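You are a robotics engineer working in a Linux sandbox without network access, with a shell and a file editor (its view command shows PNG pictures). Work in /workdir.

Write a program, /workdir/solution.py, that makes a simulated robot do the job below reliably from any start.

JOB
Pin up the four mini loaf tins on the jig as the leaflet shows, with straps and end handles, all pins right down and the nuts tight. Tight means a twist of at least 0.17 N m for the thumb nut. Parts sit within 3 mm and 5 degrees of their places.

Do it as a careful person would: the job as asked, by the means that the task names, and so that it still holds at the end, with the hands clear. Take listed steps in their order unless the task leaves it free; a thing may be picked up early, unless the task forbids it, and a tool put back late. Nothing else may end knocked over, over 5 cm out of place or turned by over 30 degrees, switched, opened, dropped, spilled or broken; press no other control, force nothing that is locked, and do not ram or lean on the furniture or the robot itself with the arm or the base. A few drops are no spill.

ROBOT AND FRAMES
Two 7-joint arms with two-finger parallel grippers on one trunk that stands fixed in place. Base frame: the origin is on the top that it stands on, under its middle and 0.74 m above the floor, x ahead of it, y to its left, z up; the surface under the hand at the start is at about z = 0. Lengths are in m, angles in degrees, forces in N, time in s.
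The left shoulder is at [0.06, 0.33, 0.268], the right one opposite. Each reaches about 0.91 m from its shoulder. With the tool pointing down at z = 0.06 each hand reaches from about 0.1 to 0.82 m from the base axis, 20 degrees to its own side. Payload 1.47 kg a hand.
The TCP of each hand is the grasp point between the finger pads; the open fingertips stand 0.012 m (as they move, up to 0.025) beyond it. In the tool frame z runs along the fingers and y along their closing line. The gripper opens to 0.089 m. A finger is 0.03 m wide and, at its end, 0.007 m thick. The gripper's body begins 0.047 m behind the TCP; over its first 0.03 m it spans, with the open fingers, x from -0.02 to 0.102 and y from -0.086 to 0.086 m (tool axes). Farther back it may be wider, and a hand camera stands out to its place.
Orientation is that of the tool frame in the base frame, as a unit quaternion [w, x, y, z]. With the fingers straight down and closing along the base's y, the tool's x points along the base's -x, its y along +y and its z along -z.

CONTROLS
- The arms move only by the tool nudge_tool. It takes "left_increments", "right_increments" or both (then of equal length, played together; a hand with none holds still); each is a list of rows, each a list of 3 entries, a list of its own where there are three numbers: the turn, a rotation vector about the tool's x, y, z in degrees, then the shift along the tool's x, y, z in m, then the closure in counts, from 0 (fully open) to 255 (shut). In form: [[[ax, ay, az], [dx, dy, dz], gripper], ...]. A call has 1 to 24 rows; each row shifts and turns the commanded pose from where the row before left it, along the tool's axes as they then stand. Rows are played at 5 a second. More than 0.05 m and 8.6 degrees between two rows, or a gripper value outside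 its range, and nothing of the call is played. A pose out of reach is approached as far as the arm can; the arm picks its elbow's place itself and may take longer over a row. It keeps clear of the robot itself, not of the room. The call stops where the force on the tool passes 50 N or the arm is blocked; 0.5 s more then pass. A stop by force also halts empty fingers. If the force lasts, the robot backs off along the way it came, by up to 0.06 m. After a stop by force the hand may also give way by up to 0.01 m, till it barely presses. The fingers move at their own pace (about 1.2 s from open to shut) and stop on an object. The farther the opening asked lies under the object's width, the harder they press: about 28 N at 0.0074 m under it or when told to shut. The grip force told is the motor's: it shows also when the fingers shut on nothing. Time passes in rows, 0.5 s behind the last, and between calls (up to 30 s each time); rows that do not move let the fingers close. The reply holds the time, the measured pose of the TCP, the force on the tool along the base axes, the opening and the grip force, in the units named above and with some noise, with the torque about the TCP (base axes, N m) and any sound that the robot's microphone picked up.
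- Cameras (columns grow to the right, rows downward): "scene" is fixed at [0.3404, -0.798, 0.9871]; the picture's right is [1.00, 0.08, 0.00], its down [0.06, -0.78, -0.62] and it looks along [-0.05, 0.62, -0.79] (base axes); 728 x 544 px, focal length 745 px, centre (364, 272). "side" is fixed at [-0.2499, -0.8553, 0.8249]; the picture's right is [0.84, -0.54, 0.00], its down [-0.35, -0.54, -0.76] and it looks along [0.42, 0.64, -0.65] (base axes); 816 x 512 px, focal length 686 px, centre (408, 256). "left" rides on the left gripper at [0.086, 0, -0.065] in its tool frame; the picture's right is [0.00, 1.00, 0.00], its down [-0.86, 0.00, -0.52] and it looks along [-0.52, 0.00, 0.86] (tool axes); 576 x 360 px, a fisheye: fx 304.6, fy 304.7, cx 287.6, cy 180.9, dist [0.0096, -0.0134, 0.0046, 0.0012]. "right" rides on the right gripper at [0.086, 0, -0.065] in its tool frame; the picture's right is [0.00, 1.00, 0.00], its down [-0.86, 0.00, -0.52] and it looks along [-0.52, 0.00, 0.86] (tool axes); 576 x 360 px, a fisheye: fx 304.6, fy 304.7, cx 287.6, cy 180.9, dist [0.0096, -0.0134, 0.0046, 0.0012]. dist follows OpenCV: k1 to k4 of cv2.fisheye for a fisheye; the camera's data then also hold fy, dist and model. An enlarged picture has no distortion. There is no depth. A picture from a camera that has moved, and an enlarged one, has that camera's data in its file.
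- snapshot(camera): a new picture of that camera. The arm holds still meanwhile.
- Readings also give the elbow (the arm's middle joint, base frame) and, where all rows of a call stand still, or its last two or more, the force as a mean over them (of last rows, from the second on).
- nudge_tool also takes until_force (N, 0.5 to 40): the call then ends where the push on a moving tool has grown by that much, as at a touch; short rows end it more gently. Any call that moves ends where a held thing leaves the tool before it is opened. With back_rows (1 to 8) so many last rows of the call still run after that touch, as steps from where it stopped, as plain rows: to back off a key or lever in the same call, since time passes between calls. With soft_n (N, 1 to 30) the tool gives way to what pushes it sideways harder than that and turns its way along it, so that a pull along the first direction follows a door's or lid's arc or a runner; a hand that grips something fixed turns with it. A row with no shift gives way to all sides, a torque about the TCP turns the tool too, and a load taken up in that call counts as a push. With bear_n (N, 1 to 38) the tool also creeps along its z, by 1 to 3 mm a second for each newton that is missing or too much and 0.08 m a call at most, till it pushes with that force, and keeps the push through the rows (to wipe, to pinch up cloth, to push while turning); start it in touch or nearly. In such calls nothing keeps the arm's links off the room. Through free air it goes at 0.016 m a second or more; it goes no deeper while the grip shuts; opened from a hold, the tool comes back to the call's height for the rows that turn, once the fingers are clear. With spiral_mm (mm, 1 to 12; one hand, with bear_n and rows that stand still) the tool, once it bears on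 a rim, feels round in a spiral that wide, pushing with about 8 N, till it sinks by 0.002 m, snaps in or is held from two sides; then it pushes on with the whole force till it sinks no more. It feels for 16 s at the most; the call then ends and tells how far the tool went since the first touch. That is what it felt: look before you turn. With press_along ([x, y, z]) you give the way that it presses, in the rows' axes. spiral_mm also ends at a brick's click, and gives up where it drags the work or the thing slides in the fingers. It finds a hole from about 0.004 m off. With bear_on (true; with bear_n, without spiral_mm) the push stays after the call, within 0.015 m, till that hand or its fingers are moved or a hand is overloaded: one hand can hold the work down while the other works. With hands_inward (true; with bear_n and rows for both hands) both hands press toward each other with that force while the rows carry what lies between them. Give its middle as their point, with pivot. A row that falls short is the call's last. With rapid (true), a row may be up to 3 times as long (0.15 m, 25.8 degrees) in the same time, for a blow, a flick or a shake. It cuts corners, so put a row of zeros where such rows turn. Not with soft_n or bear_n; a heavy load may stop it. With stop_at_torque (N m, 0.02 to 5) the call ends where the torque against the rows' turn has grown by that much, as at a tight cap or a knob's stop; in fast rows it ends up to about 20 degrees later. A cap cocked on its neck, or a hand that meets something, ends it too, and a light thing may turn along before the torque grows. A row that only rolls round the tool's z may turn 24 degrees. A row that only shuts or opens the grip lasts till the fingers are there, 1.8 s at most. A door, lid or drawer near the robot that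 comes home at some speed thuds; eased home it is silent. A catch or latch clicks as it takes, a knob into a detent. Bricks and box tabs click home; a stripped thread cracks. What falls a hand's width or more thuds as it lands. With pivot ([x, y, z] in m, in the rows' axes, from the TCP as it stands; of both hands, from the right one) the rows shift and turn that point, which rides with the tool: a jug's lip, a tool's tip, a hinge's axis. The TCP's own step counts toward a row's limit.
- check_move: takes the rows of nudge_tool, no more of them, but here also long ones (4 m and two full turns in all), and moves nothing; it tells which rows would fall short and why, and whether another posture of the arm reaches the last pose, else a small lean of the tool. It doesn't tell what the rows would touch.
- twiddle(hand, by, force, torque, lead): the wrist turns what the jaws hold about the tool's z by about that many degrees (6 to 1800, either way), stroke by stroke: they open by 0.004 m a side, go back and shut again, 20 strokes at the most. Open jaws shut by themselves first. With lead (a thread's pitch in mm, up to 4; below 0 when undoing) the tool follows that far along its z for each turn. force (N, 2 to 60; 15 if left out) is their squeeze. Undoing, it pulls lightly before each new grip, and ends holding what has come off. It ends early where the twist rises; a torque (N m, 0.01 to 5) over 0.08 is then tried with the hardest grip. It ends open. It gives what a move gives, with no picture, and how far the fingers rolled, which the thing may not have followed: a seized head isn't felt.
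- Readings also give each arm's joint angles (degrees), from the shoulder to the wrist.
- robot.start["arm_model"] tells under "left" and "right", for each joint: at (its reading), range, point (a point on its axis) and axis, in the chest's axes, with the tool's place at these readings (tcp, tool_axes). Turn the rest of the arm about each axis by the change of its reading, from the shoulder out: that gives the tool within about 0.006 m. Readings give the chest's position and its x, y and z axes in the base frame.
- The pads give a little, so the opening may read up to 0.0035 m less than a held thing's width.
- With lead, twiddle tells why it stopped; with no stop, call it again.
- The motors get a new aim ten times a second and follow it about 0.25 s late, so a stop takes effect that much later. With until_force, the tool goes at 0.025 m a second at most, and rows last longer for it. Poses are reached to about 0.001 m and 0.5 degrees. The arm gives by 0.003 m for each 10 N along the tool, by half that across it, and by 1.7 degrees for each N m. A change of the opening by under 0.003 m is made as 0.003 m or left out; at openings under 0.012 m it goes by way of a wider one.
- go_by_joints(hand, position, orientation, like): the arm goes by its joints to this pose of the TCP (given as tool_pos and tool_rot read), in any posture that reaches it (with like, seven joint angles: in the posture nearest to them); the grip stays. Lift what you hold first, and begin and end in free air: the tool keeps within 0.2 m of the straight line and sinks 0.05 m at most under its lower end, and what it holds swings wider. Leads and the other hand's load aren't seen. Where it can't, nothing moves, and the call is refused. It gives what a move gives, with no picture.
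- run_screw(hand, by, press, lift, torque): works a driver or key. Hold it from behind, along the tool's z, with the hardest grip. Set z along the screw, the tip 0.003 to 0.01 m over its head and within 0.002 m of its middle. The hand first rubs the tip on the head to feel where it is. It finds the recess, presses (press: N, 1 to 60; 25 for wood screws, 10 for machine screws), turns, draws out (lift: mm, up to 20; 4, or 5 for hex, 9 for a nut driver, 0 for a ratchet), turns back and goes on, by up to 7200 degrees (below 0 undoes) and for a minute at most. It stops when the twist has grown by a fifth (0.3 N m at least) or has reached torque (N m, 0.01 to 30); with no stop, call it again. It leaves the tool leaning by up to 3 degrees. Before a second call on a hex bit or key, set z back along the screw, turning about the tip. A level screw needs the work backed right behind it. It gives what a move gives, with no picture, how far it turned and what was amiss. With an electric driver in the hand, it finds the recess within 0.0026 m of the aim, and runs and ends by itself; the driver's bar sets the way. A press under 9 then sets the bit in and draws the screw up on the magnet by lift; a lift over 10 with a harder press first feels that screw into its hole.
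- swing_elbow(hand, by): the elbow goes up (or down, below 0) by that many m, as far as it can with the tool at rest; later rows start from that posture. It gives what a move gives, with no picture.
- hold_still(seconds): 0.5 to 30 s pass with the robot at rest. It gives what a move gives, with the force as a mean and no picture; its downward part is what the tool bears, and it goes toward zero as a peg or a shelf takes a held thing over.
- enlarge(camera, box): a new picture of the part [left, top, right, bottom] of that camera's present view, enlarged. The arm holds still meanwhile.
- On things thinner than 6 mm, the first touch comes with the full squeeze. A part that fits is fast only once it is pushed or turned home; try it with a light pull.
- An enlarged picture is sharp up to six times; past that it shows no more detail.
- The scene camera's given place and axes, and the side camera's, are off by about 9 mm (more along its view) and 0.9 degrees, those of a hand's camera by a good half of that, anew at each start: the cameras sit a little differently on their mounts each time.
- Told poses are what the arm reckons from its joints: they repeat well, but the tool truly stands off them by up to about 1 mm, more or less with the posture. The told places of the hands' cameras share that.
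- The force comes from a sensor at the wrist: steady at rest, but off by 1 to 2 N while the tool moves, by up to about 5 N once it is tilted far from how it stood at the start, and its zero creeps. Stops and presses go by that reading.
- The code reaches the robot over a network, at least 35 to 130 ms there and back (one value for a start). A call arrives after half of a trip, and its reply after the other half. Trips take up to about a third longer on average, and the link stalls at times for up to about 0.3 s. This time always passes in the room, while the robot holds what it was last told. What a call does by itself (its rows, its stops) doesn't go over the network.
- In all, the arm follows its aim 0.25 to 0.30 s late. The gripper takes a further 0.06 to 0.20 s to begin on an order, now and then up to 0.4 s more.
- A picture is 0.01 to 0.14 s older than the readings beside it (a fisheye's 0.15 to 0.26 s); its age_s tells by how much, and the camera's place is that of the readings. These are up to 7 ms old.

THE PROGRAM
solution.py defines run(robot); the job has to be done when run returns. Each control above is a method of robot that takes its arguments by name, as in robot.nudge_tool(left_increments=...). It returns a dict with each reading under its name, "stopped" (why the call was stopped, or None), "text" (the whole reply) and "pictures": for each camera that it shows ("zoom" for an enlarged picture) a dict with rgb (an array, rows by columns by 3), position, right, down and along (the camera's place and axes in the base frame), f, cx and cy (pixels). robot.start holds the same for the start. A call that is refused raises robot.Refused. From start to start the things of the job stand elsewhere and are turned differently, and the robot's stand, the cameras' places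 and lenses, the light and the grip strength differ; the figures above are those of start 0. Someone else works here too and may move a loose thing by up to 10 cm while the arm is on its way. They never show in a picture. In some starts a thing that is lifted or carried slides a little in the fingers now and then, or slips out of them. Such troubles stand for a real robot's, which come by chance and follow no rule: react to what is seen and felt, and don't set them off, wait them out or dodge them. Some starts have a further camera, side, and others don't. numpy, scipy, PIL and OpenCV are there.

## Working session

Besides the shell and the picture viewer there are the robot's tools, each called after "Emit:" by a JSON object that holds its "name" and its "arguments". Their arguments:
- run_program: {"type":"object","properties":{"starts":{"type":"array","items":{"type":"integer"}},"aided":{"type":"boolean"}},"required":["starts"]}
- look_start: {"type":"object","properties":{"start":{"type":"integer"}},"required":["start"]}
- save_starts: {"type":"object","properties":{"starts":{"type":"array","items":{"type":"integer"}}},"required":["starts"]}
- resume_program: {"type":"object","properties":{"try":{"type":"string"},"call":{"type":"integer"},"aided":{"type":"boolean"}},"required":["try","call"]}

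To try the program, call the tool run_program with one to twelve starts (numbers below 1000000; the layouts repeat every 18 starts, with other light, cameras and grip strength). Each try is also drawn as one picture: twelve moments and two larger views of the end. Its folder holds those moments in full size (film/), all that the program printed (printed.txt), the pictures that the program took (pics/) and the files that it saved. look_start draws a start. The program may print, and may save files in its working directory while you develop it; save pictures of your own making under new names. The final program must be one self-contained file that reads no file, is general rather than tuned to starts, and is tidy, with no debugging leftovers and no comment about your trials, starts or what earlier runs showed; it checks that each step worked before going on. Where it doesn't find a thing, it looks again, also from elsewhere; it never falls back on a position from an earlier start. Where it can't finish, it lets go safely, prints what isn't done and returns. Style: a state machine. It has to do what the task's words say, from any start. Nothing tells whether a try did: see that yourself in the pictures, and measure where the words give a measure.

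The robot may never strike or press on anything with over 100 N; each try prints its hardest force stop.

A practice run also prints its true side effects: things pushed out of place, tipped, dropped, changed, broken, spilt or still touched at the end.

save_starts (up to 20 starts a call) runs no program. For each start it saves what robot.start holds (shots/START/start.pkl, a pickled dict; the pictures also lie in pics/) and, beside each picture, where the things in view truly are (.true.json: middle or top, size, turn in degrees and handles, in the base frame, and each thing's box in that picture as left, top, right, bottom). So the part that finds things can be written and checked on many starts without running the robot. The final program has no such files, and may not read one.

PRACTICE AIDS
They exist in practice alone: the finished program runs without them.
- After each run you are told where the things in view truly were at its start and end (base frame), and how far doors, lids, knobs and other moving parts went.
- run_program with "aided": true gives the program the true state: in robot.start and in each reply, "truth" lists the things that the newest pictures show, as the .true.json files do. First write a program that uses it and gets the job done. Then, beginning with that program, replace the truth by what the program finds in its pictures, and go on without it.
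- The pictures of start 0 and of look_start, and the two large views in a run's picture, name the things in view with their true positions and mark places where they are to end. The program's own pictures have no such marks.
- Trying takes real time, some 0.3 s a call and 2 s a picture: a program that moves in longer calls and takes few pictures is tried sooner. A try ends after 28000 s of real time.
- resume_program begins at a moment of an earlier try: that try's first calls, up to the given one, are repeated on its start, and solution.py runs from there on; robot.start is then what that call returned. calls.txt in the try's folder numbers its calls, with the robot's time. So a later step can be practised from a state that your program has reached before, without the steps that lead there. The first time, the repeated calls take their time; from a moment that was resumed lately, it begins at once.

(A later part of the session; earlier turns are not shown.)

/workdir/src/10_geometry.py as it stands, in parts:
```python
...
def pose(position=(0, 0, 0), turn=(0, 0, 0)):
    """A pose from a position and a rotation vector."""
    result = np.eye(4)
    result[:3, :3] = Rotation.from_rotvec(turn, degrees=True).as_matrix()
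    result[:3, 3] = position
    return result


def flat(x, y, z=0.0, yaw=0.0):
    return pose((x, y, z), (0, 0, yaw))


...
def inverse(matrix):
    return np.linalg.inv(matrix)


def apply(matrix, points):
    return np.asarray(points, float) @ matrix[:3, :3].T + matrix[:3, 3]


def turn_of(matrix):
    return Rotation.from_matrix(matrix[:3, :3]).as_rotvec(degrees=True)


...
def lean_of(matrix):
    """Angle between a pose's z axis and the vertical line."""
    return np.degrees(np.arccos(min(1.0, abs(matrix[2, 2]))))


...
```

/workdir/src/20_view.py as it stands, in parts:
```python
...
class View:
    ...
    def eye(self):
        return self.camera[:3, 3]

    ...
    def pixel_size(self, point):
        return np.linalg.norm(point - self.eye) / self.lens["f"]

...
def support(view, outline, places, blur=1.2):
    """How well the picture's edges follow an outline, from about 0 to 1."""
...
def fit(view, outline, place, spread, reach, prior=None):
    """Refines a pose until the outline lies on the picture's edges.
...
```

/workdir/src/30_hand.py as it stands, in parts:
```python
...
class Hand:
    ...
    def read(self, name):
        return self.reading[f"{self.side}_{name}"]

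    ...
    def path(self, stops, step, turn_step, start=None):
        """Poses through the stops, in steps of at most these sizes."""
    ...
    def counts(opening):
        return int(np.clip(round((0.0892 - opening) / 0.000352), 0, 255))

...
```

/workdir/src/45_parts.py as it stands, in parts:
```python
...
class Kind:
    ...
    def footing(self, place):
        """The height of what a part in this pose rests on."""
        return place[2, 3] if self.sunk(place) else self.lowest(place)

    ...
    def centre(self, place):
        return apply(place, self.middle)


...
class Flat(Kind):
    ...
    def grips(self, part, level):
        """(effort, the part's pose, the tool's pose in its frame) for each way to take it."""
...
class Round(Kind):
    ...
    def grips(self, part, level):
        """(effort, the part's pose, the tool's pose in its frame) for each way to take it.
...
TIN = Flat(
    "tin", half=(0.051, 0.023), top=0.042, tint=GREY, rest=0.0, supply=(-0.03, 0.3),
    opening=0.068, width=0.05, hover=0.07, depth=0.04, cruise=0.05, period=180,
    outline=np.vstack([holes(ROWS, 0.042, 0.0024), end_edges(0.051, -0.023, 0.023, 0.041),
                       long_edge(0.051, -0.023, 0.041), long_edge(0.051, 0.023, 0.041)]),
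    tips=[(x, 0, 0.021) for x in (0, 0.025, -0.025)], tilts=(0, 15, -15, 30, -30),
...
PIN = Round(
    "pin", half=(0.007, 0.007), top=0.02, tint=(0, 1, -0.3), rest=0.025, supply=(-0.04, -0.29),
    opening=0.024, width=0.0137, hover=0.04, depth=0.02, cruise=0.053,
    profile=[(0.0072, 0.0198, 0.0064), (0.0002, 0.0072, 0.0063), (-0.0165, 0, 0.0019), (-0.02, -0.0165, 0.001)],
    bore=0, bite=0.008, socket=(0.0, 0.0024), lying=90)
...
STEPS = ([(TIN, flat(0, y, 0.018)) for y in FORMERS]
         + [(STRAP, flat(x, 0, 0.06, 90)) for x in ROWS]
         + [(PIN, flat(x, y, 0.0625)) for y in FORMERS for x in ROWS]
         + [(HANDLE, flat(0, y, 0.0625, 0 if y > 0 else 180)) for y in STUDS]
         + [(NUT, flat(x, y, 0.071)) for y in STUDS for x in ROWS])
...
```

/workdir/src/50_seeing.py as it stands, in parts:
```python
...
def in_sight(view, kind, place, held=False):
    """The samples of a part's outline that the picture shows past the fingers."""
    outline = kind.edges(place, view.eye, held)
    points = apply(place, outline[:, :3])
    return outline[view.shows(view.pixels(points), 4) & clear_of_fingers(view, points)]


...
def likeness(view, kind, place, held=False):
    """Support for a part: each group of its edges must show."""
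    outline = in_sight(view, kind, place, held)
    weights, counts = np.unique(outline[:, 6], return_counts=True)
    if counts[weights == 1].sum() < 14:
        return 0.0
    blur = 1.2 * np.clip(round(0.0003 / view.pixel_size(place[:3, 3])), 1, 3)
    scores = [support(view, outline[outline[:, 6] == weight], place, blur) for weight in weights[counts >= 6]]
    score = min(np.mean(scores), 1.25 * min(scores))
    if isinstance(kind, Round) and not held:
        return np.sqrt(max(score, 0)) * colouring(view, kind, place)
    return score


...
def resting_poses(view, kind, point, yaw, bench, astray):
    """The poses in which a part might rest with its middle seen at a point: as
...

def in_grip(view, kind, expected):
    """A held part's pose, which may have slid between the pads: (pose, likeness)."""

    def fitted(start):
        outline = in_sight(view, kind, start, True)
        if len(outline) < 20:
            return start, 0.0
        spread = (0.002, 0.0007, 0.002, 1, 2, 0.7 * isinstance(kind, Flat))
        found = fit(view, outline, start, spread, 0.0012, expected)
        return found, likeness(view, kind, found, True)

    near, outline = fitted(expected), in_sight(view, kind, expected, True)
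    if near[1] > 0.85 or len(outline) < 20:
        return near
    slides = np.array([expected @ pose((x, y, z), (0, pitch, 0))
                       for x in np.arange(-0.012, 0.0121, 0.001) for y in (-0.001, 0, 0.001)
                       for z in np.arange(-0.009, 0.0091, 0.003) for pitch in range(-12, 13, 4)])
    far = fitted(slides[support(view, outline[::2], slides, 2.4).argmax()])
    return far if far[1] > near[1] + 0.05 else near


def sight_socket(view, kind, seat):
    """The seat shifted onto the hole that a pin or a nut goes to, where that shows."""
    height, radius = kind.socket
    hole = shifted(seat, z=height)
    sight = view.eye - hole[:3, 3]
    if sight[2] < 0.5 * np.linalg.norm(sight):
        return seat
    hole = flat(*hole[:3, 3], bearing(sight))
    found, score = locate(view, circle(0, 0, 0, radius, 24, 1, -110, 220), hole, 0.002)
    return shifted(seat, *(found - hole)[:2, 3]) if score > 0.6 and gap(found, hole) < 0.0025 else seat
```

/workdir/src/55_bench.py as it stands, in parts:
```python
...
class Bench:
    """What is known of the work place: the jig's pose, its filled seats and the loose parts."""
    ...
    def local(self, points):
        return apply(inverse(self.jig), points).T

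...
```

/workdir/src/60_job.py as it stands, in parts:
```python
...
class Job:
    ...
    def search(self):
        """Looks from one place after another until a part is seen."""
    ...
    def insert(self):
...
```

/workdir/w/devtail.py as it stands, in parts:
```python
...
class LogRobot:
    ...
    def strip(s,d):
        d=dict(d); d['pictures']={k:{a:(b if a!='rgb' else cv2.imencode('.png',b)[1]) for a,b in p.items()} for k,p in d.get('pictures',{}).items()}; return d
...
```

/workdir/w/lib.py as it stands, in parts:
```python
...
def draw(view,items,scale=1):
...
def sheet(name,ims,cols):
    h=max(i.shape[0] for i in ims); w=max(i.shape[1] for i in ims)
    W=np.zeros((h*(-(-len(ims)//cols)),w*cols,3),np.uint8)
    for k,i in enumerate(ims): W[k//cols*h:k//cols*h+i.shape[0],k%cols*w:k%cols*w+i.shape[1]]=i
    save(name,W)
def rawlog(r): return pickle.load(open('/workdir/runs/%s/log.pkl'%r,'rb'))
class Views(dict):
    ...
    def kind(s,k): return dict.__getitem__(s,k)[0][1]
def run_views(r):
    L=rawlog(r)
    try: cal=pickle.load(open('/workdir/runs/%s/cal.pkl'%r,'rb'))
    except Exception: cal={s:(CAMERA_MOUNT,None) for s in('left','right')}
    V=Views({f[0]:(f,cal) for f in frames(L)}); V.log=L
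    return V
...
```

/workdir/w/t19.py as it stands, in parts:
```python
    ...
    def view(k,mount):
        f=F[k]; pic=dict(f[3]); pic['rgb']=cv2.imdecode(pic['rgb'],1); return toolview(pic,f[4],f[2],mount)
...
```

View /workdir/w/a.png

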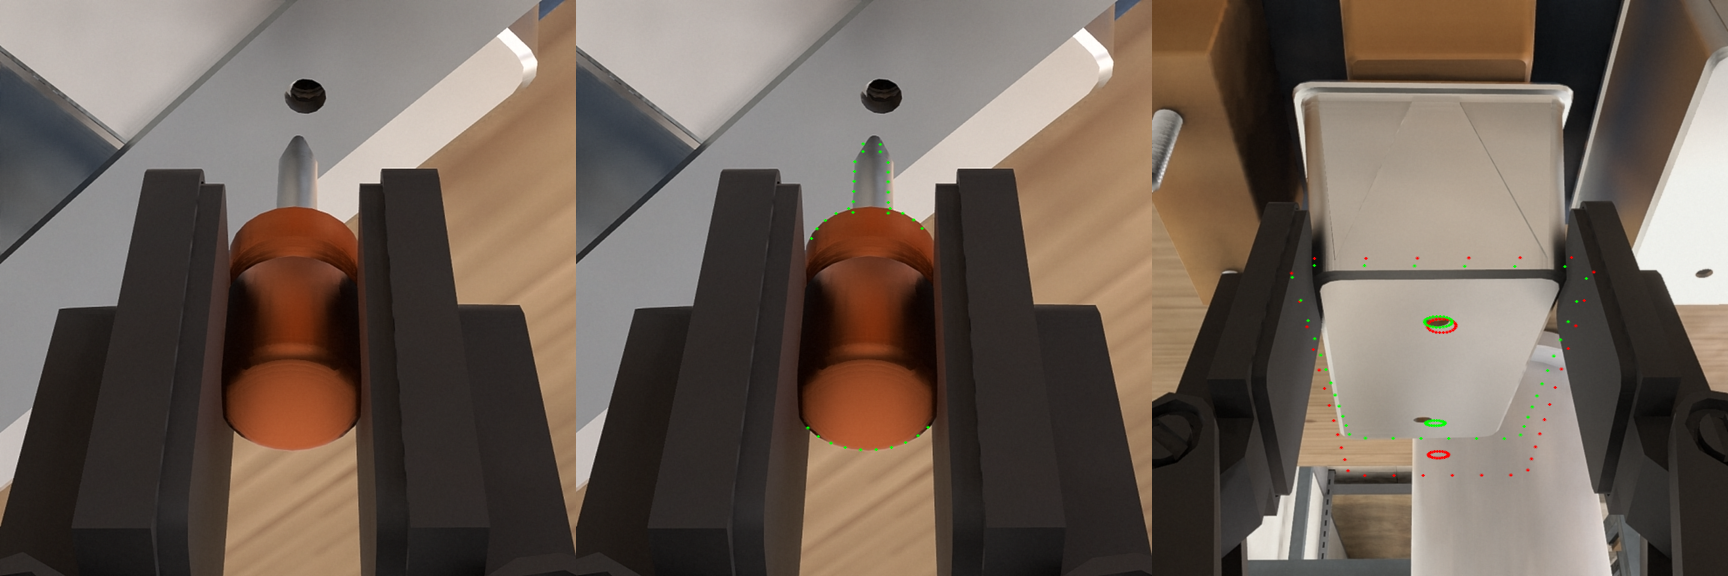

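```bash
cd /workdir && python3 - <<'E'
s=open('src/50_seeing.py').read()
s=s.replace("if counts[weights == 1].sum() < 14:","if counts[weights == 1].sum() < (8 if held else 14):")
old=s[s.index("def in_grip"):s.index("def sight_socket")]
new='''def in_grip(view, kind, expected):
    """A held part's pose, which may have slid between the pads: (pose, likeness)."""

    def fitted(start, swivel):
        outline = in_sight(view, kind, start, True)
        if len(outline) < 20:
            return start, 0.0
        spread = (0.002, 0.0007, 0.002, 1, 2, swivel * isinstance(kind, Flat))
        found = fit(view, outline, start, spread, 0.0012)
        return found, likeness(view, kind, found, True)

    near, outline = fitted(expected, 0.7), in_sight(view, kind, expected, True)
    if near[1] > 0.85 or len(outline) < 20:
        return near
    swivels = (-3, 0, 3) if kind is TIN else (0,)
    slides = np.array([expected @ pose((x, y, z), (0, pitch, swivel))
                       for x in np.arange(-0.012, 0.0121, 0.001) for y in (-0.001, 0, 0.001)
                       for z in np.arange(-0.015, 0.0061, 0.003) for pitch in range(-12, 13, 4)
                       for swivel in swivels])
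    leads = slides[np.argsort(-support(view, outline[::2], slides, 2.4))[:6]]
    far = max((fitted(lead, 2) for lead in leads), key=lambda entry: entry[1])
    return far if far[1] > near[1] + 0.08 else near


'''
s=s.replace(old,new)
open('src/50_seeing.py','w').write(s)
E
cat > w/t18.py <<'E'
import sys,time; sys.path.insert(0,'w')
from lib import *
V=run_views('015_start2')
ims=[]
for k in (254,296,337):
    v=V[k][0]
    _,frame,grip=next(PIN.grips(flat(0,0,0.025),0.025))
    e=v.tool@inverse(grip); t=time.time()
    f,s=in_grip(v,PIN,e); d=inverse(e)@f; print(s,d[:3,3]*1000,turn_of(d),time.time()-t)
V=run_views('015_start12')
v=V[190][0]
g=[x for x in TIN.grips(np.eye(4),0)]
for eff,fr,grip in g:
    e=v.tool@inverse(grip)
    if lean_of(e)<3 and abs(e[0,3]-0.3)<0.005: break
t=time.time(); f,s=in_grip(v,TIN,e); d=inverse(e)@f; print(s,d[:3,3]*1000,turn_of(d),time.time()-t)
ims+=[draw(v,[(TIN.outline,e,'',(255,0,0)),(TIN.outline,f,'',(0,255,0))])]
b=Bench(); b.jig=V[245][1]; b.filled=STEPS[:3]
print([k for k in V if 205<k<250 and V.kind(k)=='snapshot'])
p=b.jig@flat(-0.07,0.106,0.0,-188)
for k in (245,310,404):
    v=V[k][0]
    ims.append(v.lens['rgb'])
sheet('w/a.png',ims,4)
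E
python3 w/t18.py
```

```text
0.7987697821126178 [ 0.8022  0.0093 -0.7703] [-0.3308  0.1823  0.    ] 0.35286808013916016
0.783033200856277 [ 0.8544 -0.058  -0.9543] [-0.4842 -0.0313 -0.    ] 0.33293581008911133
0.7931415380877018 [ 0.7034 -0.1015 -0.6835] [-0.7295  0.0328  0.    ] 0.3250110149383545
0.4291453028008643 [-9.7875  0.8751 -9.66  ] [ 0.2608 -4.0069  0.0968] 0.4810333251953125
[211, 233]
```

View /workdir/w/a.png

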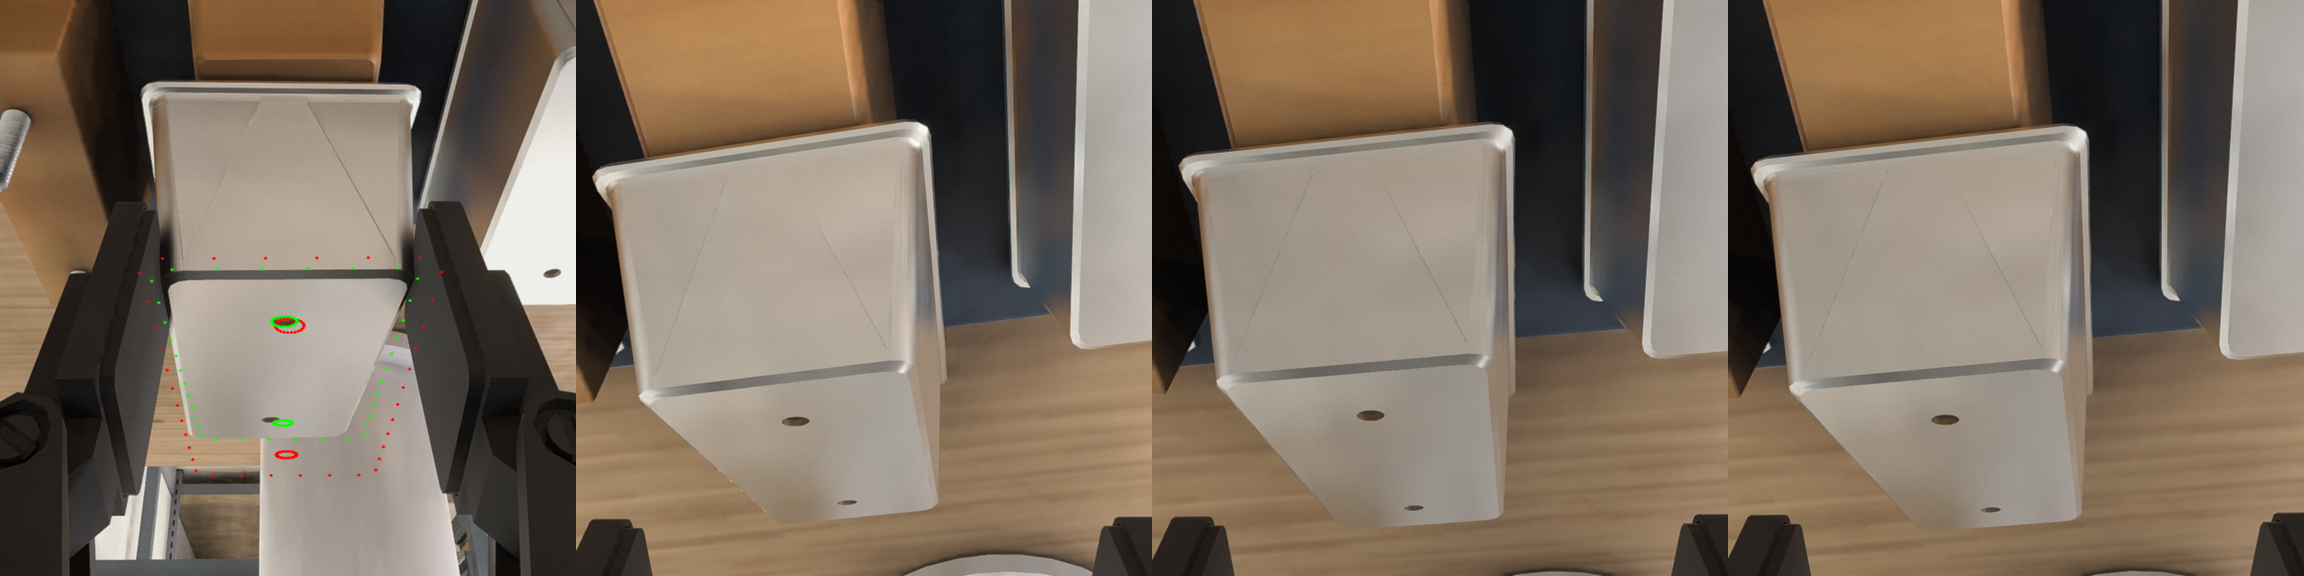

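```bash
cd /workdir && python3 - <<'E'
import glob,re
import numpy as np
for f in sorted(glob.glob('runs/01[0-5]*/out.txt')):
    cur=''
    for l in open(f):
        m=re.search(r'======== (\d+) (\w+)',l)
        if m: cur=m.group(1)+m.group(2)
        if 'in_grip' in l:
            a=re.findall(r'\[([^\]]*)\]',l)
            try: d=np.array(a[0].split(),float); r=np.array(a[1].split(),float)
            except Exception: continue
            if np.abs(d).max()>2.5 or np.abs(r).max()>2.5: print(f[5:16],cur,l.strip()[:110])
        if 'left the tool' in l and 'recover' not in l: print(f[5:16],cur,'DROP',l.strip()[:80])
E
```

```text
013_start0/  #177 in_grip 0.88 d [-1.   1.  -0.9] [ -0.1  -2.1 -89. ] err [-1.1  1.1 -1.3] tilt 1
013_start0/  #198 in_grip 0.87 d [ 0.2  1.2 -1.3] [ -1.   -1.1 -88.1] err [-0.8  1.  -1.3] tilt 0
013_start0/  #219 in_grip 0.86 d [-0.3  0.8 -1.5] [ -0.4  -1.5 -43.2] err [-1.1  0.9 -1.7] tilt 0
013_start0/  #242 in_grip 0.89 d [-1.1  0.8 -1.1] [-0.3 -1.4 -4. ] err [-1.3 -0.3 -1.4] tilt 0
013_start0/  #263 in_grip 0.88 d [-0.9  0.2 -0.8] [-0.2 -1.3 -4.1] err [-0.8 -0.7 -0.7] tilt 0
013_start0/  #284 in_grip 0.86 d [-1.4 -0.1 -0.4] [-0.  -1.2 -3.5] err [-1.5 -0.8 -1. ] tilt 0
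013_start0/  #304 in_grip 0.89 d [-0.8 -0.4 -0.2] [-0.  -1.6 -3.5] err [-0.2 -0.5 -0.3] tilt 0
013_start0/  #327 in_grip 0.86 d [-1.3  0.  -0.3] [-0.3 -1.1 -3.5] err [-0.8 -0.2 -0.6] tilt 0
013_start0/  #397 in_grip 0.94 d [ 0.4 -0.3  0.8] [-0.1  0.9 -4.1]
013_start0/  #424 in_grip 0.86 d [ 0.6 -0.2  0.6] [-0.1  0.5 -4.4]
013_start0/  #453 in_grip 0.92 d [ 0.1 -0.1 -0.2] [ 0.1  1.  -3.8]
013_start0/  #480 in_grip 0.97 d [ 0.2 -1.4 -1.6] [ -0.4  -1.2 -49.2]
013_start14  DROP #71 nudge_tool {} [0.3778, 0.3108, 0.0973] F [-0.1, 0.3, 0.1] w 0.0251 stopped i
013_start14  #193 in_grip 0.87 d [-0.5  0.9 -1.2] [ -0.6  -1.4 -43.7] err [-0.4  0.4 -1.4] tilt 0
013_start14  #213 in_grip 0.88 d [-0.4  0.8 -1.4] [ -0.6  -1.4 -43.7] err [-0.4  1.  -1.3] tilt 0
013_start14  #233 in_grip 0.88 d [-0.6  1.1 -1.3] [ -0.5  -1.4 -43.7] err [-0.2  1.2 -1.4] tilt 0
013_start14  #253 in_grip 0.87 d [-0.2  1.2 -1.3] [ -1.   -1.1 -89.2] err [-0.   0.4 -1.4] tilt 0
013_start14  #274 in_grip 0.54 d [  0.2 -11.4 -10.4] [  6.9   6.2 -88.8] err [ 8.5 -8.1 17.6] tilt 0
013_start14  #276 in_grip 0.83 d [ 0.1 -7.5 -8.4] [  7.4   7.6 -88. ] err [ 5.5 -4.9 19.5] tilt 0
013_start14  #278 in_grip 0.22 d [-0.5 -4.2 -3.3] [  5.5   5.2 -88.2] err [ 3.5 -2.5 25.1] tilt 0
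013_start14  #281 in_grip 0.36 d [-0.  -3.8 -3.7] [  4.3   5.7 -88. ] err [ 2.9 -2.8 23.9] tilt 0
013_start14  #284 in_grip 0.21 d [-0.1 -4.1 -3.3] [  5.    5.4 -88. ] err [ 3.  -2.6 24.3] tilt 0
013_start14  #287 in_grip 0.37 d [ 0.2 -3.5 -3.7] [  4.4   5.8 -87.8] err [ 2.9 -2.7 23.7] tilt 0
013_start14  #290 in_grip 0.49 d [ 0.2 -4.  -3.4] [  4.    5.7 -88. ] err [ 3.2 -3.  24.2] tilt 0
013_start16  #154 in_grip 0.79 d [ 0.5  1.2 -0.7] [ -1.1  -1.5 -89.4] err [-0.4  0.8 -0.8] tilt 0
013_start16  #175 in_grip 0.67 d [-0.   0.7 -0.5] [ -0.2  -1.  -44.1] err [ 0.3 -0.1 -0.8] tilt 0
013_start16  #216 in_grip 0.74 d [-0.3  0.4 -0.6] [ -0.3  -1.1 -44.5] err [ 0.5 -0.3 -0.7] tilt 0
013_start16  #236 in_grip 0.84 d [-1.2  0.2 -0.9] [ -0.3  -1.3 -45. ] err [-0.1 -0.7 -0.9] tilt 0
013_start16  #257 in_grip 0.80 d [-1.8  1.1 -0.8] [  0.1  -0.9 -44.6] err [ 0.1 -0.5 -0.7] tilt 0
013_start16  #277 in_grip 0.88 d [-1.   1.1 -0.7] [ -0.1  -0.9 -44.3] err [-0.1  0.  -1.1] tilt 0
013_start16  #299 in_grip 0.87 d [-0.7  1.1 -0.8] [  0.   -0.9 -44.3] err [-0.2 -0.5 -0.4] tilt 0
013_start17  DROP #37 nudge_tool {} [0.2095, 0.7468, 0.1156] F [0.2, 0.0, -0.1] w 0.032 stopped in
013_start17  DROP #123 nudge_tool {} [0.4656, 0.3499, 0.0965] F [0.2, -0.3, -0.2] w 0.0 stopped in
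013_start17  #178 in_grip 0.81 d [ 0.3  0.  -0.1] [ -1.2  -1.3 -89.3] err [-0.4  0.8 -0.1] tilt 0
013_start17  #198 in_grip 0.66 d [ 0.   0.4 -0.2] [ -0.1  -0.7 -43.8] err [-0.6  0.3 -0.6] tilt 0
013_start17  #218 in_grip 0.83 d [-0.6  1.2 -0.7] [ -1.3  -1.4 -90. ] err [-0.8  0.5 -0.9] tilt 0
013_start17  #238 in_grip 0.70 d [ 0.   0.2 -0.2] [ -0.3  -1.  -44.5] err [-0.1 -0.3  0. ] tilt 0
013_start17  #258 in_grip 0.74 d [-0.4  0.8 -0.7] [  1.    0.2 -44.4] err [-1.2 -0.3 -0.7] tilt 0
013_start17  #279 in_grip 0.70 d [0.1 0.2 0.1] [ -0.3  -0.9 -44.1] err [-0.7  0.3  0.3] tilt 0
013_start17  #300 in_grip 0.86 d [-0.7  0.2 -0.7] [ -0.3  -1.1 -44.7] err [-0.4 -0.2 -0.7] tilt 0
013_start17  #320 in_grip 0.88 d [-0.5  0.6 -0.9] [ -0.3  -1.2 -44.1] err [-0.8 -0.8 -1.5] tilt 0
013_start17  #385 in_grip 0.96 d [-0.4 -0.1  0.4] [  0.3   0.1 -89.9]
013_start17  #440 in_grip 0.93 d [0.2 0.2 0.4] [  0.2   0.2 -44.5]
013_start17  #474 in_grip 0.93 d [ 0.  -0.3  0.7] [  0.5   0.3 -45.1]
013_start3/  #165 in_grip 0.89 d [-0.5  0.8 -0.8] [ -1.4  -0.9 -90. ] err [-1.2  0.9 -1.1] tilt 0
013_start3/  #187 in_grip 0.74 d [-0.1  0.5 -0.5] [ -0.5  -0.9 -44.9] err [-0.4  0.3 -0.9] tilt 0
013_start3/  #228 in_grip 0.72 d [-0.1  0.5 -0.6] [ -0.5  -0.9 -44.7] err [-1.  -0.1 -0.5] tilt 0
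013_start3/  #248 in_grip 0.91 d [-0.7  0.2 -0.9] [ -0.7  -1.1 -44.8] err [-0.8 -0.4 -0.6] tilt 0
013_start3/  #269 in_grip 0.84 d [-0.6  0.2 -0.2] [ -0.1  -1.1 -45.2] err [-0.7 -0.4 -0.5] tilt 0
013_start3/  #289 in_grip 0.88 d [-0.5  0.7 -0.2] [ -0.3  -1.4 -44.8] err [-0.5  0.  -0.1] tilt 0
013_start3/  #311 in_grip 0.85 d [-0.7  0.4 -0.2] [  0.   -0.9 -44.8] err [-0.8 -1.  -0.8] tilt 0
013_start3/  #457 in_grip 0.89 d [-0.2 -1.5  1.7] [  0.9   1.5 -45.6]
013_start4/  #147 in_grip 0.86 d [-0.6  0.9 -1.2] [ -0.8  -1.5 -48.3] err [-0.1  1.  -1.7] tilt 0
013_start4/  #168 in_grip 0.92 d [ 0.4  0.9 -1.5] [ -1.1  -1.2 -92.9] err [-0.5  0.6 -1.2] tilt 0
013_start4/  #188 in_grip 0.90 d [ 0.5  1.  -1.2] [ -1.1  -1.2 -93.3] err [-0.5  0.4 -1.6] tilt 0
013_start4/  #209 in_grip 0.68 d [-0.1  0.5 -0.6] [ -0.1  -1.2 -48.6] err [-0.4  0.3 -0.9] tilt 0
013_start4/  #229 in_grip 0.83 d [-1.1  0.7 -0.8] [ -0.6  -1.8 -47.9] err [-0.5  0.5 -0.8] tilt 0
013_start4/  #249 in_grip 0.75 d [-0.4  0.5 -0.5] [ -0.2  -1.1 -48.4] err [-0.4 -0.3 -0.5] tilt 0
013_start4/  #269 in_grip 0.87 d [-0.7  1.3 -0.8] [ -0.3  -0.8 -47.3] err [-1.1 -0.8 -1.1] tilt 0
013_start4/  #289 in_grip 0.76 d [-0.3 -0.1 -0.6] [ -0.3  -1.3 -48.9] err [-0.2 -0.  -0.5] tilt 0
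013_start4/  #352 in_grip 0.96 d [0.1 0.3 0.6] [-0.3  0.4 -3.2]
013_start4/  #378 in_grip 0.86 d [0.1 0.5 0.4] [-0.   0.4 -3. ]
013_start4/  #405 in_grip 0.89 d [-0.3 -0.3 -0.3] [-0.4 -0.  -2.8]
013_start4/  #434 in_grip 0.90 d [-0.8 -0.2  0.4] [  0.5   0.3 -94.3]
013_start5/  #60 in_grip 0.97 d [ 0.9  0.2 -3.9] [-0.2 -0.8  0.1] err [0.3 0.1 0.5] tilt 0
013_start5/  #86 in_grip 0.79 d [ 2.   0.  -2.7] [-0.1  0.7  0.2] err [ 2.7 -0.4  1.5] tilt 2
013_start5/  #177 in_grip 0.86 d [-0.3  0.9 -1. ] [ -0.5  -1.2 -44.6] err [-0.6  0.7 -1. ] tilt 0
013_start5/  #198 in_grip 0.86 d [-0.4  0.7 -1.1] [ -0.5  -1.3 -45.1] err [-0.6  1.1 -1.3] tilt 0
013_start5/  #218 in_grip 0.88 d [-0.7  0.7 -1.3] [ -0.6  -1.2 -44.9] err [-1.1  0.4 -0.8] tilt 0
013_start5/  #238 in_grip 0.90 d [ 0.7  0.6 -1.2] [ -1.1  -1.1 -88.7] err [-0.6  0.7 -1.2] tilt 0
013_start5/  #259 in_grip 0.88 d [-0.1  1.  -1.1] [ -1.   -0.9 -89.9] err [-1.2  0.3 -1. ] tilt 0
013_start5/  #280 in_grip 0.86 d [-0.1  1.  -0.9] [ -1.   -0.9 -90.1] err [-1.2  0.  -1.3] tilt 0
013_start5/  #300 in_grip 0.90 d [ 0.   1.1 -1.2] [ -1.   -1.1 -89.6] err [-0.5  0.  -1.4] tilt 0
013_start5/  #321 in_grip 0.84 d [-0.8  0.9 -1.2] [ -0.3  -1.8 -90.8] err [-0.7  0.1 -1.1] tilt 1
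013_start5/  #418 in_grip 0.90 d [ 0.6 -0.9  1.8] [  0.3   1.4 -44.7]
013_start5/  #473 in_grip 0.62 d [-0.6 -0.2 -0.2] [ -0.2   0.4 -43.8]
013_start9/  #104 in_grip 0.75 d [ 1.3  0.4 -3.9] [-0.5 -0.9  0.2] err [ 1.6 -0.6  0.1] tilt 0
013_start9/  #163 in_grip 0.87 d [-0.1  1.8 -1.9] [ -1.2  -1.4 -91.5] err [-1.5  1.1 -1.9] tilt 0
013_start9/  #185 in_grip 0.75 d [-0.8  0.8 -1.3] [ -0.1  -0.7 -47.2] err [-0.5 -0.  -1.5] tilt 0
013_start9/  #225 in_grip 0.81 d [-0.7  0.  -2.2] [ -0.7  -1.7 -47. ] err [-0.1  0.  -1.5] tilt 1
013_start9/  #245 in_grip 0.86 d [-0.5  1.4 -2. ] [ -0.8  -1.1 -46.5] err [-1.2 -1.  -2. ] tilt 0
013_start9/  #266 in_grip 0.86 d [-1.   1.8 -1.8] [ -0.2  -1.  -46.4] err [-1.2 -0.6 -1.9] tilt 0
013_start9/  #286 in_grip 0.86 d [-1.7  0.9 -1.6] [  0.   -0.5 -47. ] err [-1.2 -1.  -2. ] tilt 0
013_start9/  #308 in_grip 0.88 d [-1.9  1.1 -1.7] [ -0.1  -1.1 -47.5] err [-1.4 -0.7 -1.6] tilt 0
013_start9/  DROP #331 nudge_tool {} [0.3607, 0.2312, 0.1604] F [0.0, 0.4, 0.5] w 0.0 stopped in r
013_start9/  DROP #405 nudge_tool {} [0.2829, 0.165, 0.1607] F [0.0, 0.3, 0.3] w 0.0 stopped in ro
013_start9/  #422 in_grip 0.67 d [-1.8  1.4  4.2] [  0.6   1.6 -46.5]
014_start18  DROP #193 nudge_tool {} [0.4179, 0.0278, 0.0519] F [-0.2, 0.5, -0.7] w 0.0 stopped in
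014_start6/  #78 in_grip 0.77 d [-1.   0.4 -5. ] [-0.4 -0.3  0.2] err [ 1.8 -0.2  1. ] tilt 1
014_start8/  #41 in_grip 0.53 d [2.6 0.  2. ] [-0.1 -0.9 -0.1] err [ 1.6 -0.3  1.5] tilt 0
015_start12 3tin #190 in_grip 0.27 d [-0.9 -0.1 -4.4] [ 0.1  5.5 -0.3]
015_start12 3tin #195 in_grip 0.27 d [-0.9 -0.1 -4.4] [ 0.1  5.5 -0.3]
015_start12 3tin #200 in_grip 0.28 d [-0.9 -0.1 -4.4] [ 0.1  5.5 -0.2]
015_start12 3tin DROP #204 nudge_tool {} [0.3066, 0.3958, 0.1381] F [-0.4, 0.1, -0.5] w 0.0 stopped in
015_start13 1tin #58 in_grip 0.93 d [-0.7  0.2 -5.8] [-0.2  0.1  0.1]
015_start13 4strap DROP #117 nudge_tool {} [0.2979, 0.4496, 0.1235] F [0.9, 0.1, 0.2] w 0.0 stopped in r
015_start15 4strap DROP #674 nudge_tool {} [0.4174, 0.4713, 0.064] F [-0.2, 0.5, 0.3] w 0.0 stopped in r
015_start15 4strap DROP While getting clear, the left arm did not get there (stopped in row 2 (left hand
015_start6/ 5strap DROP #332 nudge_tool {} [0.4367, 0.2496, 0.041] F [0.1, 0.0, -0.1] w 0.0 stopped in r
015_start6/ 5strap DROP #601 nudge_tool {} [0.4034, 0.2504, 0.0409] F [-0.1, 0.2, 0.0] w 0.0 stopped in 
015_start6/ 5strap DROP #742 nudge_tool {} [0.4287, 0.2517, 0.0677] F [0.2, -0.1, 0.0] w 0.0 stopped in 
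015_start6/ 5strap DROP While getting clear, the left arm did not get there (stopped in row 3 (left hand
```

```bash
cd /workdir && cat > w/t20.py <<'E'
import sys,time; sys.path.insert(0,'w')
from lib import *
def poses(steps):
    r=np.tile(np.eye(4),(len(steps),1,1)); r[:,:3,3]=steps[:,:3]; r[:,:3,:3]=Rotation.from_rotvec(steps[:,3:],degrees=True).as_matrix(); return r
def sift(view,kind,outline,starts,spread,seed=0,N=2500):
    random=np.random.default_rng(seed)
    size=view.pixel_size(kind.centre(starts[0])); mid=pose(kind.middle)
    best=np.array(starts)@mid
    for scale in (1,0.6,0.4,0.25,0.15):
        steps=random.normal(size=(N,6))*spread*scale
        tries=best[random.integers(len(best),size=N)]@poses(steps)
        blur=1.2*np.clip(round(0.2*spread[0]*scale/size),1,6)
        sc=support(view,outline,tries@inverse(mid),blur)
        best=tries[np.argsort(-sc)[:50]]
    return best@inverse(mid)
V=run_views('015_start12'); ims=[]
v=V[190][0]
for eff,fr,grip in TIN.grips(np.eye(4),0):
    e=v.tool@inverse(grip)
    if lean_of(e)<3 and abs(e[0,3]-0.3)<0.005: break
for seed in range(4):
    t=time.time(); o=in_sight(v,TIN,e,True)
    b=sift(v,TIN,o[::1+len(o)//70],[e],np.array([0.006,0.001,0.006,1,7,2]),seed)
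    f=fit(v,in_sight(v,TIN,b[0],True),b[0],(0.002,0.0007,0.002,1,2,2),0.0012); d=inverse(e)@f
    print(likeness(v,TIN,f,True),d[:3,3]*1000,turn_of(d),time.time()-t)
ims+=[draw(v,[(TIN.outline,e,'',(255,0,0)),(TIN.outline,f,'',(0,255,0))])]
B=Bench(); B.jig=V[245][1]; B.filled=STEPS[:3]
for k in (245,310,404):
    v=V[k][0]
    c=apply(B.jig,(-0.07,0.106,0.05))
    starts=resting_poses(v,TIN,c,-188,B,True)
    for seed in range(3):
        t=time.time(); o=TIN.outline
        b=sift(v,TIN,o[::1+len(o)//70],starts,np.array([0.005,0.005,0.005,5,5,4]),seed)
        f=fit(v,in_sight(v,TIN,b[0]),b[0],(0.002,0.002,0.002,3,3,2),0.0012)
        print(k,len(starts),likeness(v,TIN,f),B.local(TIN.centre(f)),TIN.footing(f),lean_of(f),time.time()-t)
    ims+=[draw(v,[(TIN.outline,f,'',(0,255,0))])]
sheet('w/a.png',ims,4)
E
python3 w/t20.py
```

```text
0.773356174534121 [-16.9913   2.5463 -13.2152] [ 0.4135 -3.7184 -2.9884] 0.2782480716705322
0.5759097180701774 [-10.0084   2.6447 -10.3317] [ 0.5648 -4.6048 -2.8584] 0.09555888175964355
0.7778878018049633 [-12.1825   3.0487 -11.2357] [ 1.1035 -4.3432 -2.8823] 0.07407283782958984
0.828575645278752 [-16.7084   3.5337 -13.1005] [ 1.7674 -3.7838 -2.9233] 0.07604169845581055
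245 33 0.7356571389772877 [-0.076   0.1175  0.0582] -0.003902998843088871 30.805889413178953 0.184401273727417
245 33 0.5134410624356214 [-0.0663  0.1152  0.0693] 0.007081992180794031 32.29721565267433 0.07869267463684082
245 33 0.28111238606623135 [-0.0224  0.1017  0.1275] 0.060388455397007976 44.499404167135225 0.08045220375061035
310 33 0.28377574345095335 [-0.0691  0.1146  0.059 ] 0.0013060961953592493 22.392762027218883 0.17942428588867188
310 33 0.25087113837938946 [-0.0277  0.1037  0.1271] 0.06084947919315085 45.95730847416681 0.08351683616638184
310 33 0.2186776784785805 [-0.0746  0.1142  0.0518] -0.005521178624837969 20.793111508784754 0.08367490768432617
404 33 0.23425419593481028 [-0.0704  0.114   0.0575] 3.432671242272964e-05 22.18553240365193 0.18903565406799316
404 33 0.5901934625804525 [-0.0677  0.1155  0.0683] 0.006056112533732942 32.145191532191724 0.08700227737426758
404 33 0.41218372602424813 [-0.0226  0.101   0.13  ] 0.06339430864622855 44.33025038157499 0.0848689079284668
```

View /workdir/w/a.png

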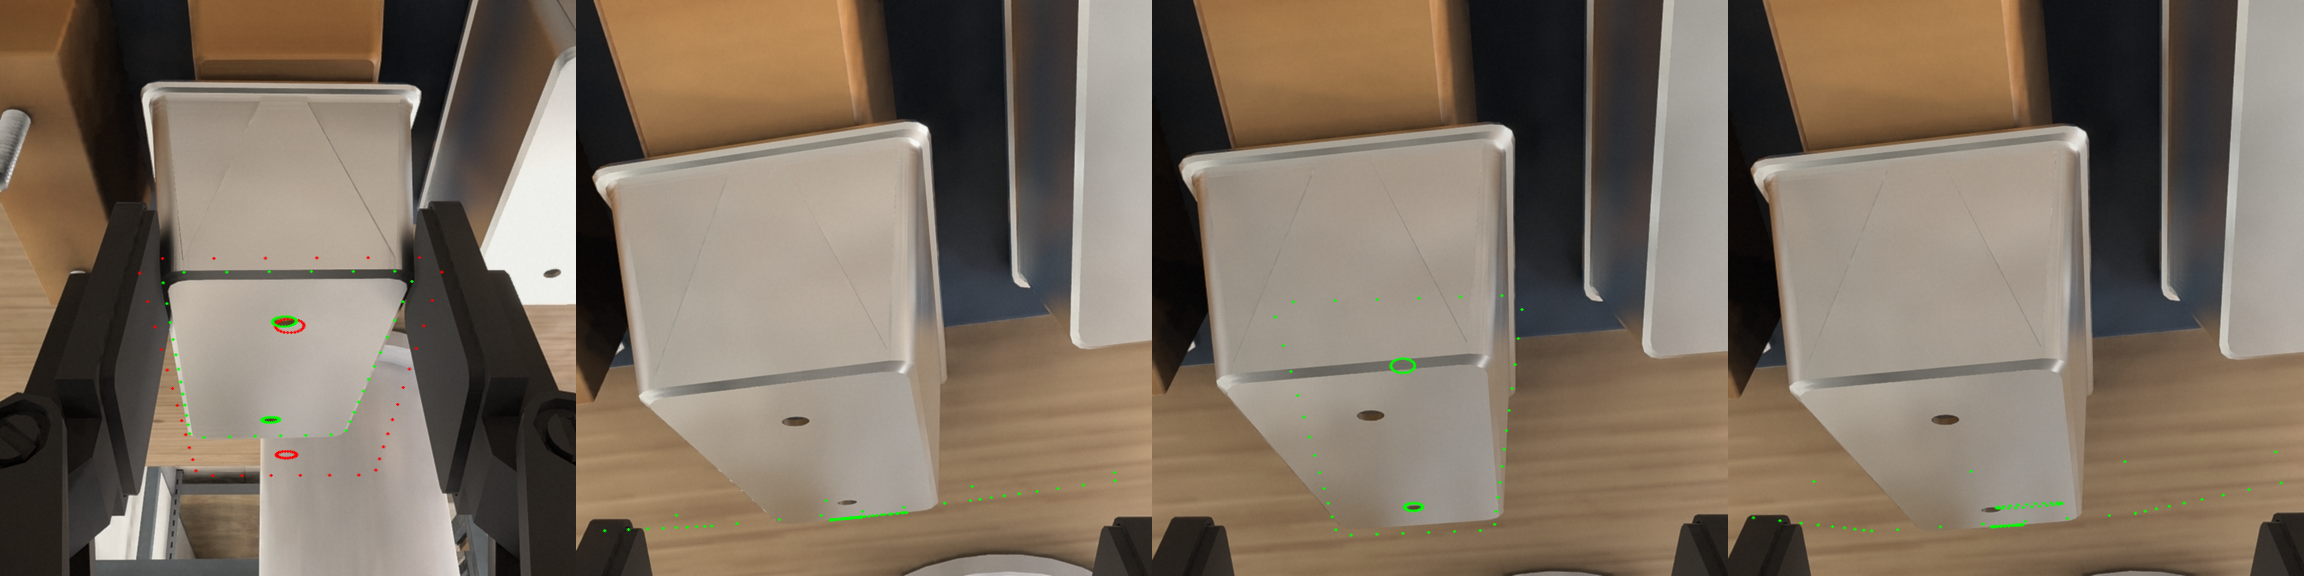

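```bash
cd /workdir && cat > w/t20.py <<'E'
import sys,time; sys.path.insert(0,'w')
from lib import *
def poses(steps):
    r=np.tile(np.eye(4),(len(steps),1,1)); r[:,:3,3]=steps[:,:3]; r[:,:3,:3]=Rotation.from_rotvec(steps[:,3:],degrees=True).as_matrix(); return r
def sift(view,kind,outline,starts,spread,random,N=2500):
    size=view.pixel_size(kind.centre(starts[0])); mid=pose(kind.middle)
    best=np.array(starts)@mid
    groups=[outline[outline[:,6]==w] for w in np.unique(outline[:,6])]
    groups=[g[::1+len(g)//36] for g in groups]
    for scale in (1,0.7,0.5,0.35,0.25,0.15):
        steps=random.normal(size=(N,6))*spread*scale
        tries=best[random.integers(len(best),size=N)]@poses(steps)
        sight=view.eye-tries[:,:3,3]
        tries=tries[(sight*tries[:,:3,2]).sum(1)>0.2*np.linalg.norm(sight,axis=1)]
        if not len(tries): break
        blur=1.2*np.clip(round(BL*spread[0]*scale/size),1,8)
        sc=sum(support(view,g,tries@inverse(mid),blur) for g in groups)
        best=tries[np.argsort(-sc)[:80]]
    return best[0]@inverse(mid)
V=run_views('015_start12'); ims=[]
B=Bench(); B.jig=V[245][1]; B.filled=STEPS[:3]
for BL in (0.15,0.3):
  for k in (245,310,404):
    v=V[k][0]
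    c=apply(B.jig,(-0.07,0.106,0.05))
    starts=[s for s in resting_poses(v,TIN,c,-188,B,True)]
    random=np.random.default_rng(0); res=[];t=time.time()
    for seed in range(12):
        b=sift(v,TIN,TIN.outline,starts,np.array([0.005,0.005,0.005,5,5,4]),random)
        o=in_sight(v,TIN,b)
        if len(o)<20: continue
        f=fit(v,o,b,(0.003,0.003,0.003,3,3,2),0.0012); res.append((likeness(v,TIN,f),f))
    f=max(res,key=lambda e:e[0])[1]
    print(BL,k,np.round([r[0] for r in res],2),B.local(TIN.centre(f)),TIN.footing(f),lean_of(f),time.time()-t)
E
python3 w/t20.py
```

```text
0.15 245 [0.57 0.81 0.52 0.77 0.8  0.76 0.32 0.79 0.31 0.81 0.39 0.28] [-0.0701  0.1161  0.065 ] 0.0031781332356237597 31.682797317199142 1.7974226474761963
0.15 310 [0.56 0.41 0.75 0.53 0.66 0.78 0.78 0.75 0.28 0.72 0.76 0.29] [-0.071   0.1162  0.0643] 0.002567757670306498 31.50933616089463 1.667816400527954
0.15 404 [0.8  0.71 0.79 0.75 0.22 0.8  0.78 0.79 0.29 0.77 0.78 0.3 ] [-0.0699  0.116   0.0656] 0.003565145636489145 31.735052099665403 1.3518297672271729
0.3 245 [0.77 0.51 0.79 0.44 0.7  0.78 0.8  0.81 0.79 0.79 0.79 0.48] [-0.0704  0.1162  0.0647] 0.0028410002934515233 31.64478879245129 1.765190601348877
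0.3 310 [0.75 0.78 0.79 0.78 0.79 0.78 0.79 0.79 0.81 0.77 0.77 0.46] [-0.0753  0.1171  0.059 ] -0.002777809600757346 30.689048977760375 1.7793910503387451
0.3 404 [0.78 0.51 0.74 0.7  0.78 0.79 0.71 0.79 0.7  0.71 0.78 0.79] [-0.0698  0.116   0.0657] 0.0036276230258181323 31.7551188595433 1.7339236736297607
```

```bash
cd /workdir && sed -E "s/\['stops so far.*//; s/; the commanded pose.*//; s/the force on the tool changed by as much as was asked/touch/" runs/015_start13/out.txt | grep -v "None $" | grep -v "no way"| cut -c1-170 | awk '/======== 4/{f=1} f' | head -48
```

```text
 158.0 #102 next_step ======== 4 strap [-0.032  0.   ]
 158.0 #102 search 
      #107 spot (0.167 0.000 z14 l0 y90) (0.119 0.001 z14 l0 y90)
 163.4 #107 approach 
      #107 to_seat 4 errands [('l', 0.9), ('l', 1.1), ('l', 1.2)]
      #111 look 0.95 d [-0.8 -0.1 -0. ]  
 171.0 #112 grasp left part (0.118 0.000 z14 l0 y90) facing 90 lean 0 cost 0.90 -> seat 90 0 
 175.8 #115 carry w 0.0199 f 28.1
      #117 nudge_tool {} [0.2979, 0.4496, 0.1235] F [0.9, 0.1, 0.2] w 0.0 stopped in row 10 (left hand): the held thing left the tool
 178.3 #117 recover !!!!!!!! the left arm did not get there (stopped in row 10 (left hand): the held thing left the tool
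 181.8 #120 search 
      #138 spot (0.086 0.007 z0 l0 y89) (0.166 0.000 z15 l0 y90)
 186.3 #138 approach 
      #138 to_seat 2 errands [('l', 1.1), ('l', 1.4)]
      #143 look 0.91 d [-0.5  0.8 -0. ] (0.166 0.001 z15 l0 y90) 
 203.2 #144 grasp left part (0.166 0.001 z15 l0 y90) facing 90 lean 0 cost 1.09 -> seat 90 0 
 206.9 #146 recover !!!!!!!! the fingers did not close on the strap
 209.6 #148 search 
      #164 spot (0.085 0.007 z-0 l0 y89) (0.180 -0.000 z15 l0 y-270)
 215.3 #164 approach 
      #164 to_seat 2 errands [('l', 1.2), ('l', 1.5)]
      #168 look 0.90 d [-0.4  1.5 -0. ] (0.179 0.001 z15 l0 y-270) 
 230.6 #169 grasp left part (0.179 0.001 z15 l0 y-270) facing 90 lean 0 cost 1.20 -> seat 90 0 
      #170 nudge_tool {'until_force': 5} [0.4808, 0.4506, 0.0474] F [0.6, -0.2, -0.1] w 0.0343 stopped in row 8 (left hand): touch
 232.9 #170 recover !!!!!!!! the fingers met something on the way to the strap
 234.2 #171 search 
      #187 spot (0.085 0.007 z-0 l0 y89) (0.180 -0.000 z15 l0 y-270)
 239.8 #187 approach 
      #187 to_seat 2 errands [('l', 1.5), ('l', 5.2)]
      #191 look 0.91 d [ 0.1 -1.6 -0. ] (0.180 -0.002 z15 l0 y-270) 
 256.2 #192 grasp left part (0.180 -0.002 z15 l0 y-270) facing -90 lean 0 cost 1.51 -> seat 270 0 
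      #193 nudge_tool {'until_force': 5} [0.482, 0.4485, 0.0453] F [1.1, 0.1, -0.2] w 0.0336 stopped in row 8 (left hand): touch
 258.7 #193 recover !!!!!!!! the fingers met something on the way to the strap
 259.9 #194 search 
      #211 spot (0.180 -0.000 z15 l0 y-270) (0.085 0.008 z-0 l0 y89)
 266.4 #211 approach 
      #211 to_seat 2 errands [('l', 5.2), ('l', 5.5)]
      #215 look 0.91 d [-0.2  1.5 -0. ] (0.180 0.001 z15 l0 y-270) 
 282.5 #216 grasp left part (0.180 0.001 z15 l0 y-270) facing 90 lean 0 cost 5.21 -> seat 90 0 
 286.2 #218 recover !!!!!!!! the fingers did not close on the strap
 288.9 #220 search 
      #236 spot (0.085 0.007 z0 l0 y89) (0.180 -0.000 z15 l0 y-270)
 294.6 #236 approach 
      #236 to_seat 2 errands [('l', 5.5)]
      #240 look 0.92 d [ 0.1 -1.1 -0. ] (0.180 -0.001 z15 l0 y-270) 
 311.0 #241 grasp left part (0.180 -0.001 z15 l0 y-270) facing -90 lean 0 cost 5.48 -> seat 270 0 
 314.9 #243 recover !!!!!!!! the fingers did not close on the strap
 317.7 #245 search 
```

```bash
cd /workdir && for s in 13 11; do sed -E "s/\['stops so far.*//; s/; the commanded pose.*//; s/the force on the tool changed by as much as was asked/touch/" runs/015_start$s/out.txt | grep -v "no way"| cut -c1-170 | awk '/ drag/{f=1} f' | head -16; done; python3 - <<'E'
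import sys; sys.path.insert(0,'w')
from lib import *
L=rawlog('015_start11')
c=0
for i,(n,k,d,_) in enumerate(L):
    if 'bear_n' in k:
        for j in (i-1,i,i+1):
            d=L[j][2]; s='left' if 'left_increments' in k else 'right'; print(j,d[s+'_tool_pos'],d[s+'_wrist_force'],d[s+'_width'],d['stopped'],len(L[j][1][s+'_increments']))
        c+=1
        if c==2: break
E
```

```text
 354.6 #302 drag 
      #302 drags 432 errands [('l', 0.9), ('l', 1.0), ('l', 1.0)]
      #306 look 0.80 d [-1.3  0.8  0.3] (0.194 0.000 z-2 l5 y89) 
      #307 nudge_tool {} [0.4982, 0.4468, 0.0529] F [1.0, -0.1, -0.5] w 0.0049 stopped in row 2 (left hand): the force on the tool passed its limit at 50 N (the readings 
 374.5 #307 recover !!!!!!!! the left arm did not get there (stopped in row 2 (left hand): the force on the tool passed its limit at 50 N (the readings are from after the
      #308 nudge_tool {} [0.495, 0.4456, 0.0518] F [-5.7, -2.7, 1.0] w 0.0329 None 
      #309 nudge_tool {} [0.501, 0.4466, 0.0923] F [0.8, 0.0, -0.9] w 0.0339 None 
 377.2 #309 search 
      #310 nudge_tool {} [0.5006, 0.4466, 0.0923] F [-1.0, -0.6, -0.8] w 0.0889 None 
      #312 nudge_tool {} [0.4758, 0.4473, 0.2719] F [1.1, 0.2, -0.3] w 0.0889 None 
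      #324 spot (0.085 0.008 z-0 l0 y89) (0.194 0.000 z-0 l0 y89)
 383.5 #324 approach 
      #324 to_seat 0 errands []
      #340 to_lay_by 0 errands []
 383.5 #340 drag 
      #340 drags 432 errands [('l', 0.8), ('l', 0.9), ('l', 0.9)]
 268.7 #216 drag 
      #216 drags 432 errands [('l', 4.9), ('l', 4.9), ('r', 4.9)]
      #220 look 0.92 d [-0.1 -0.6 -0. ] (0.090 0.002 z-0 l0 y90) 
      #222 nudge_tool {'until_force': 3} [0.3919, 0.0482, 0.0277] F [-0.1, 0.3, 0.8] w 0.0041 stopped in row 10 (right hand): touch
 282.0 #224 recover !!!!!!!! the strap lay where it could not be gripped
 284.6 #226 search 
      #243 spot (0.091 0.017 z-0 l0 y90)
 290.4 #243 approach 
      #243 to_seat 0 errands []
      #251 to_lay_by 0 errands []
 290.4 #251 drag 
      #251 drags 432 errands [('l', 4.9), ('r', 4.9), ('r', 4.9)]
      #255 look 0.92 d [ 0.2 -0.7 -0. ] (0.091 0.017 z-0 l0 y90) 
      #257 nudge_tool {'until_force': 3} [0.3915, 0.0618, 0.0277] F [-0.4, 0.2, 1.4] w 0.0043 stopped in row 10 (right hand): touch
 313.4 #259 recover !!!!!!!! the strap lay where it could not be gripped
 316.0 #261 search 
204 [0.2697, 0.0499, 0.1044] [-0.1, 0.7, -0.5] 0.02 stopped in row 5 (right hand): the force on the tool changed by as much as was asked; the commanded pose now lies on the row's line, as far along as the tool got 11
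205 [0.2697, 0.0503, 0.0853] [-1.2, -2.7, 5.9] 0.02 None 10
206 [0.2695, 0.0502, 0.0854] [0.1, 0.6, 0.1] 0.0332 None 1
222 [0.3919, 0.0482, 0.0277] [-0.1, 0.3, 0.8] 0.0041 stopped in row 10 (right hand): the force on the tool changed by as much as was asked; the commanded pose now lies on the row's line, as far along as the tool got 11
223 [0.392, 0.0734, 0.0276] [-0.2, -0.7, 6.0] 0.0028 None 10
224 [0.3918, 0.0728, 0.0556] [0.1, 0.4, 0.1] 0.0041 None 3
```

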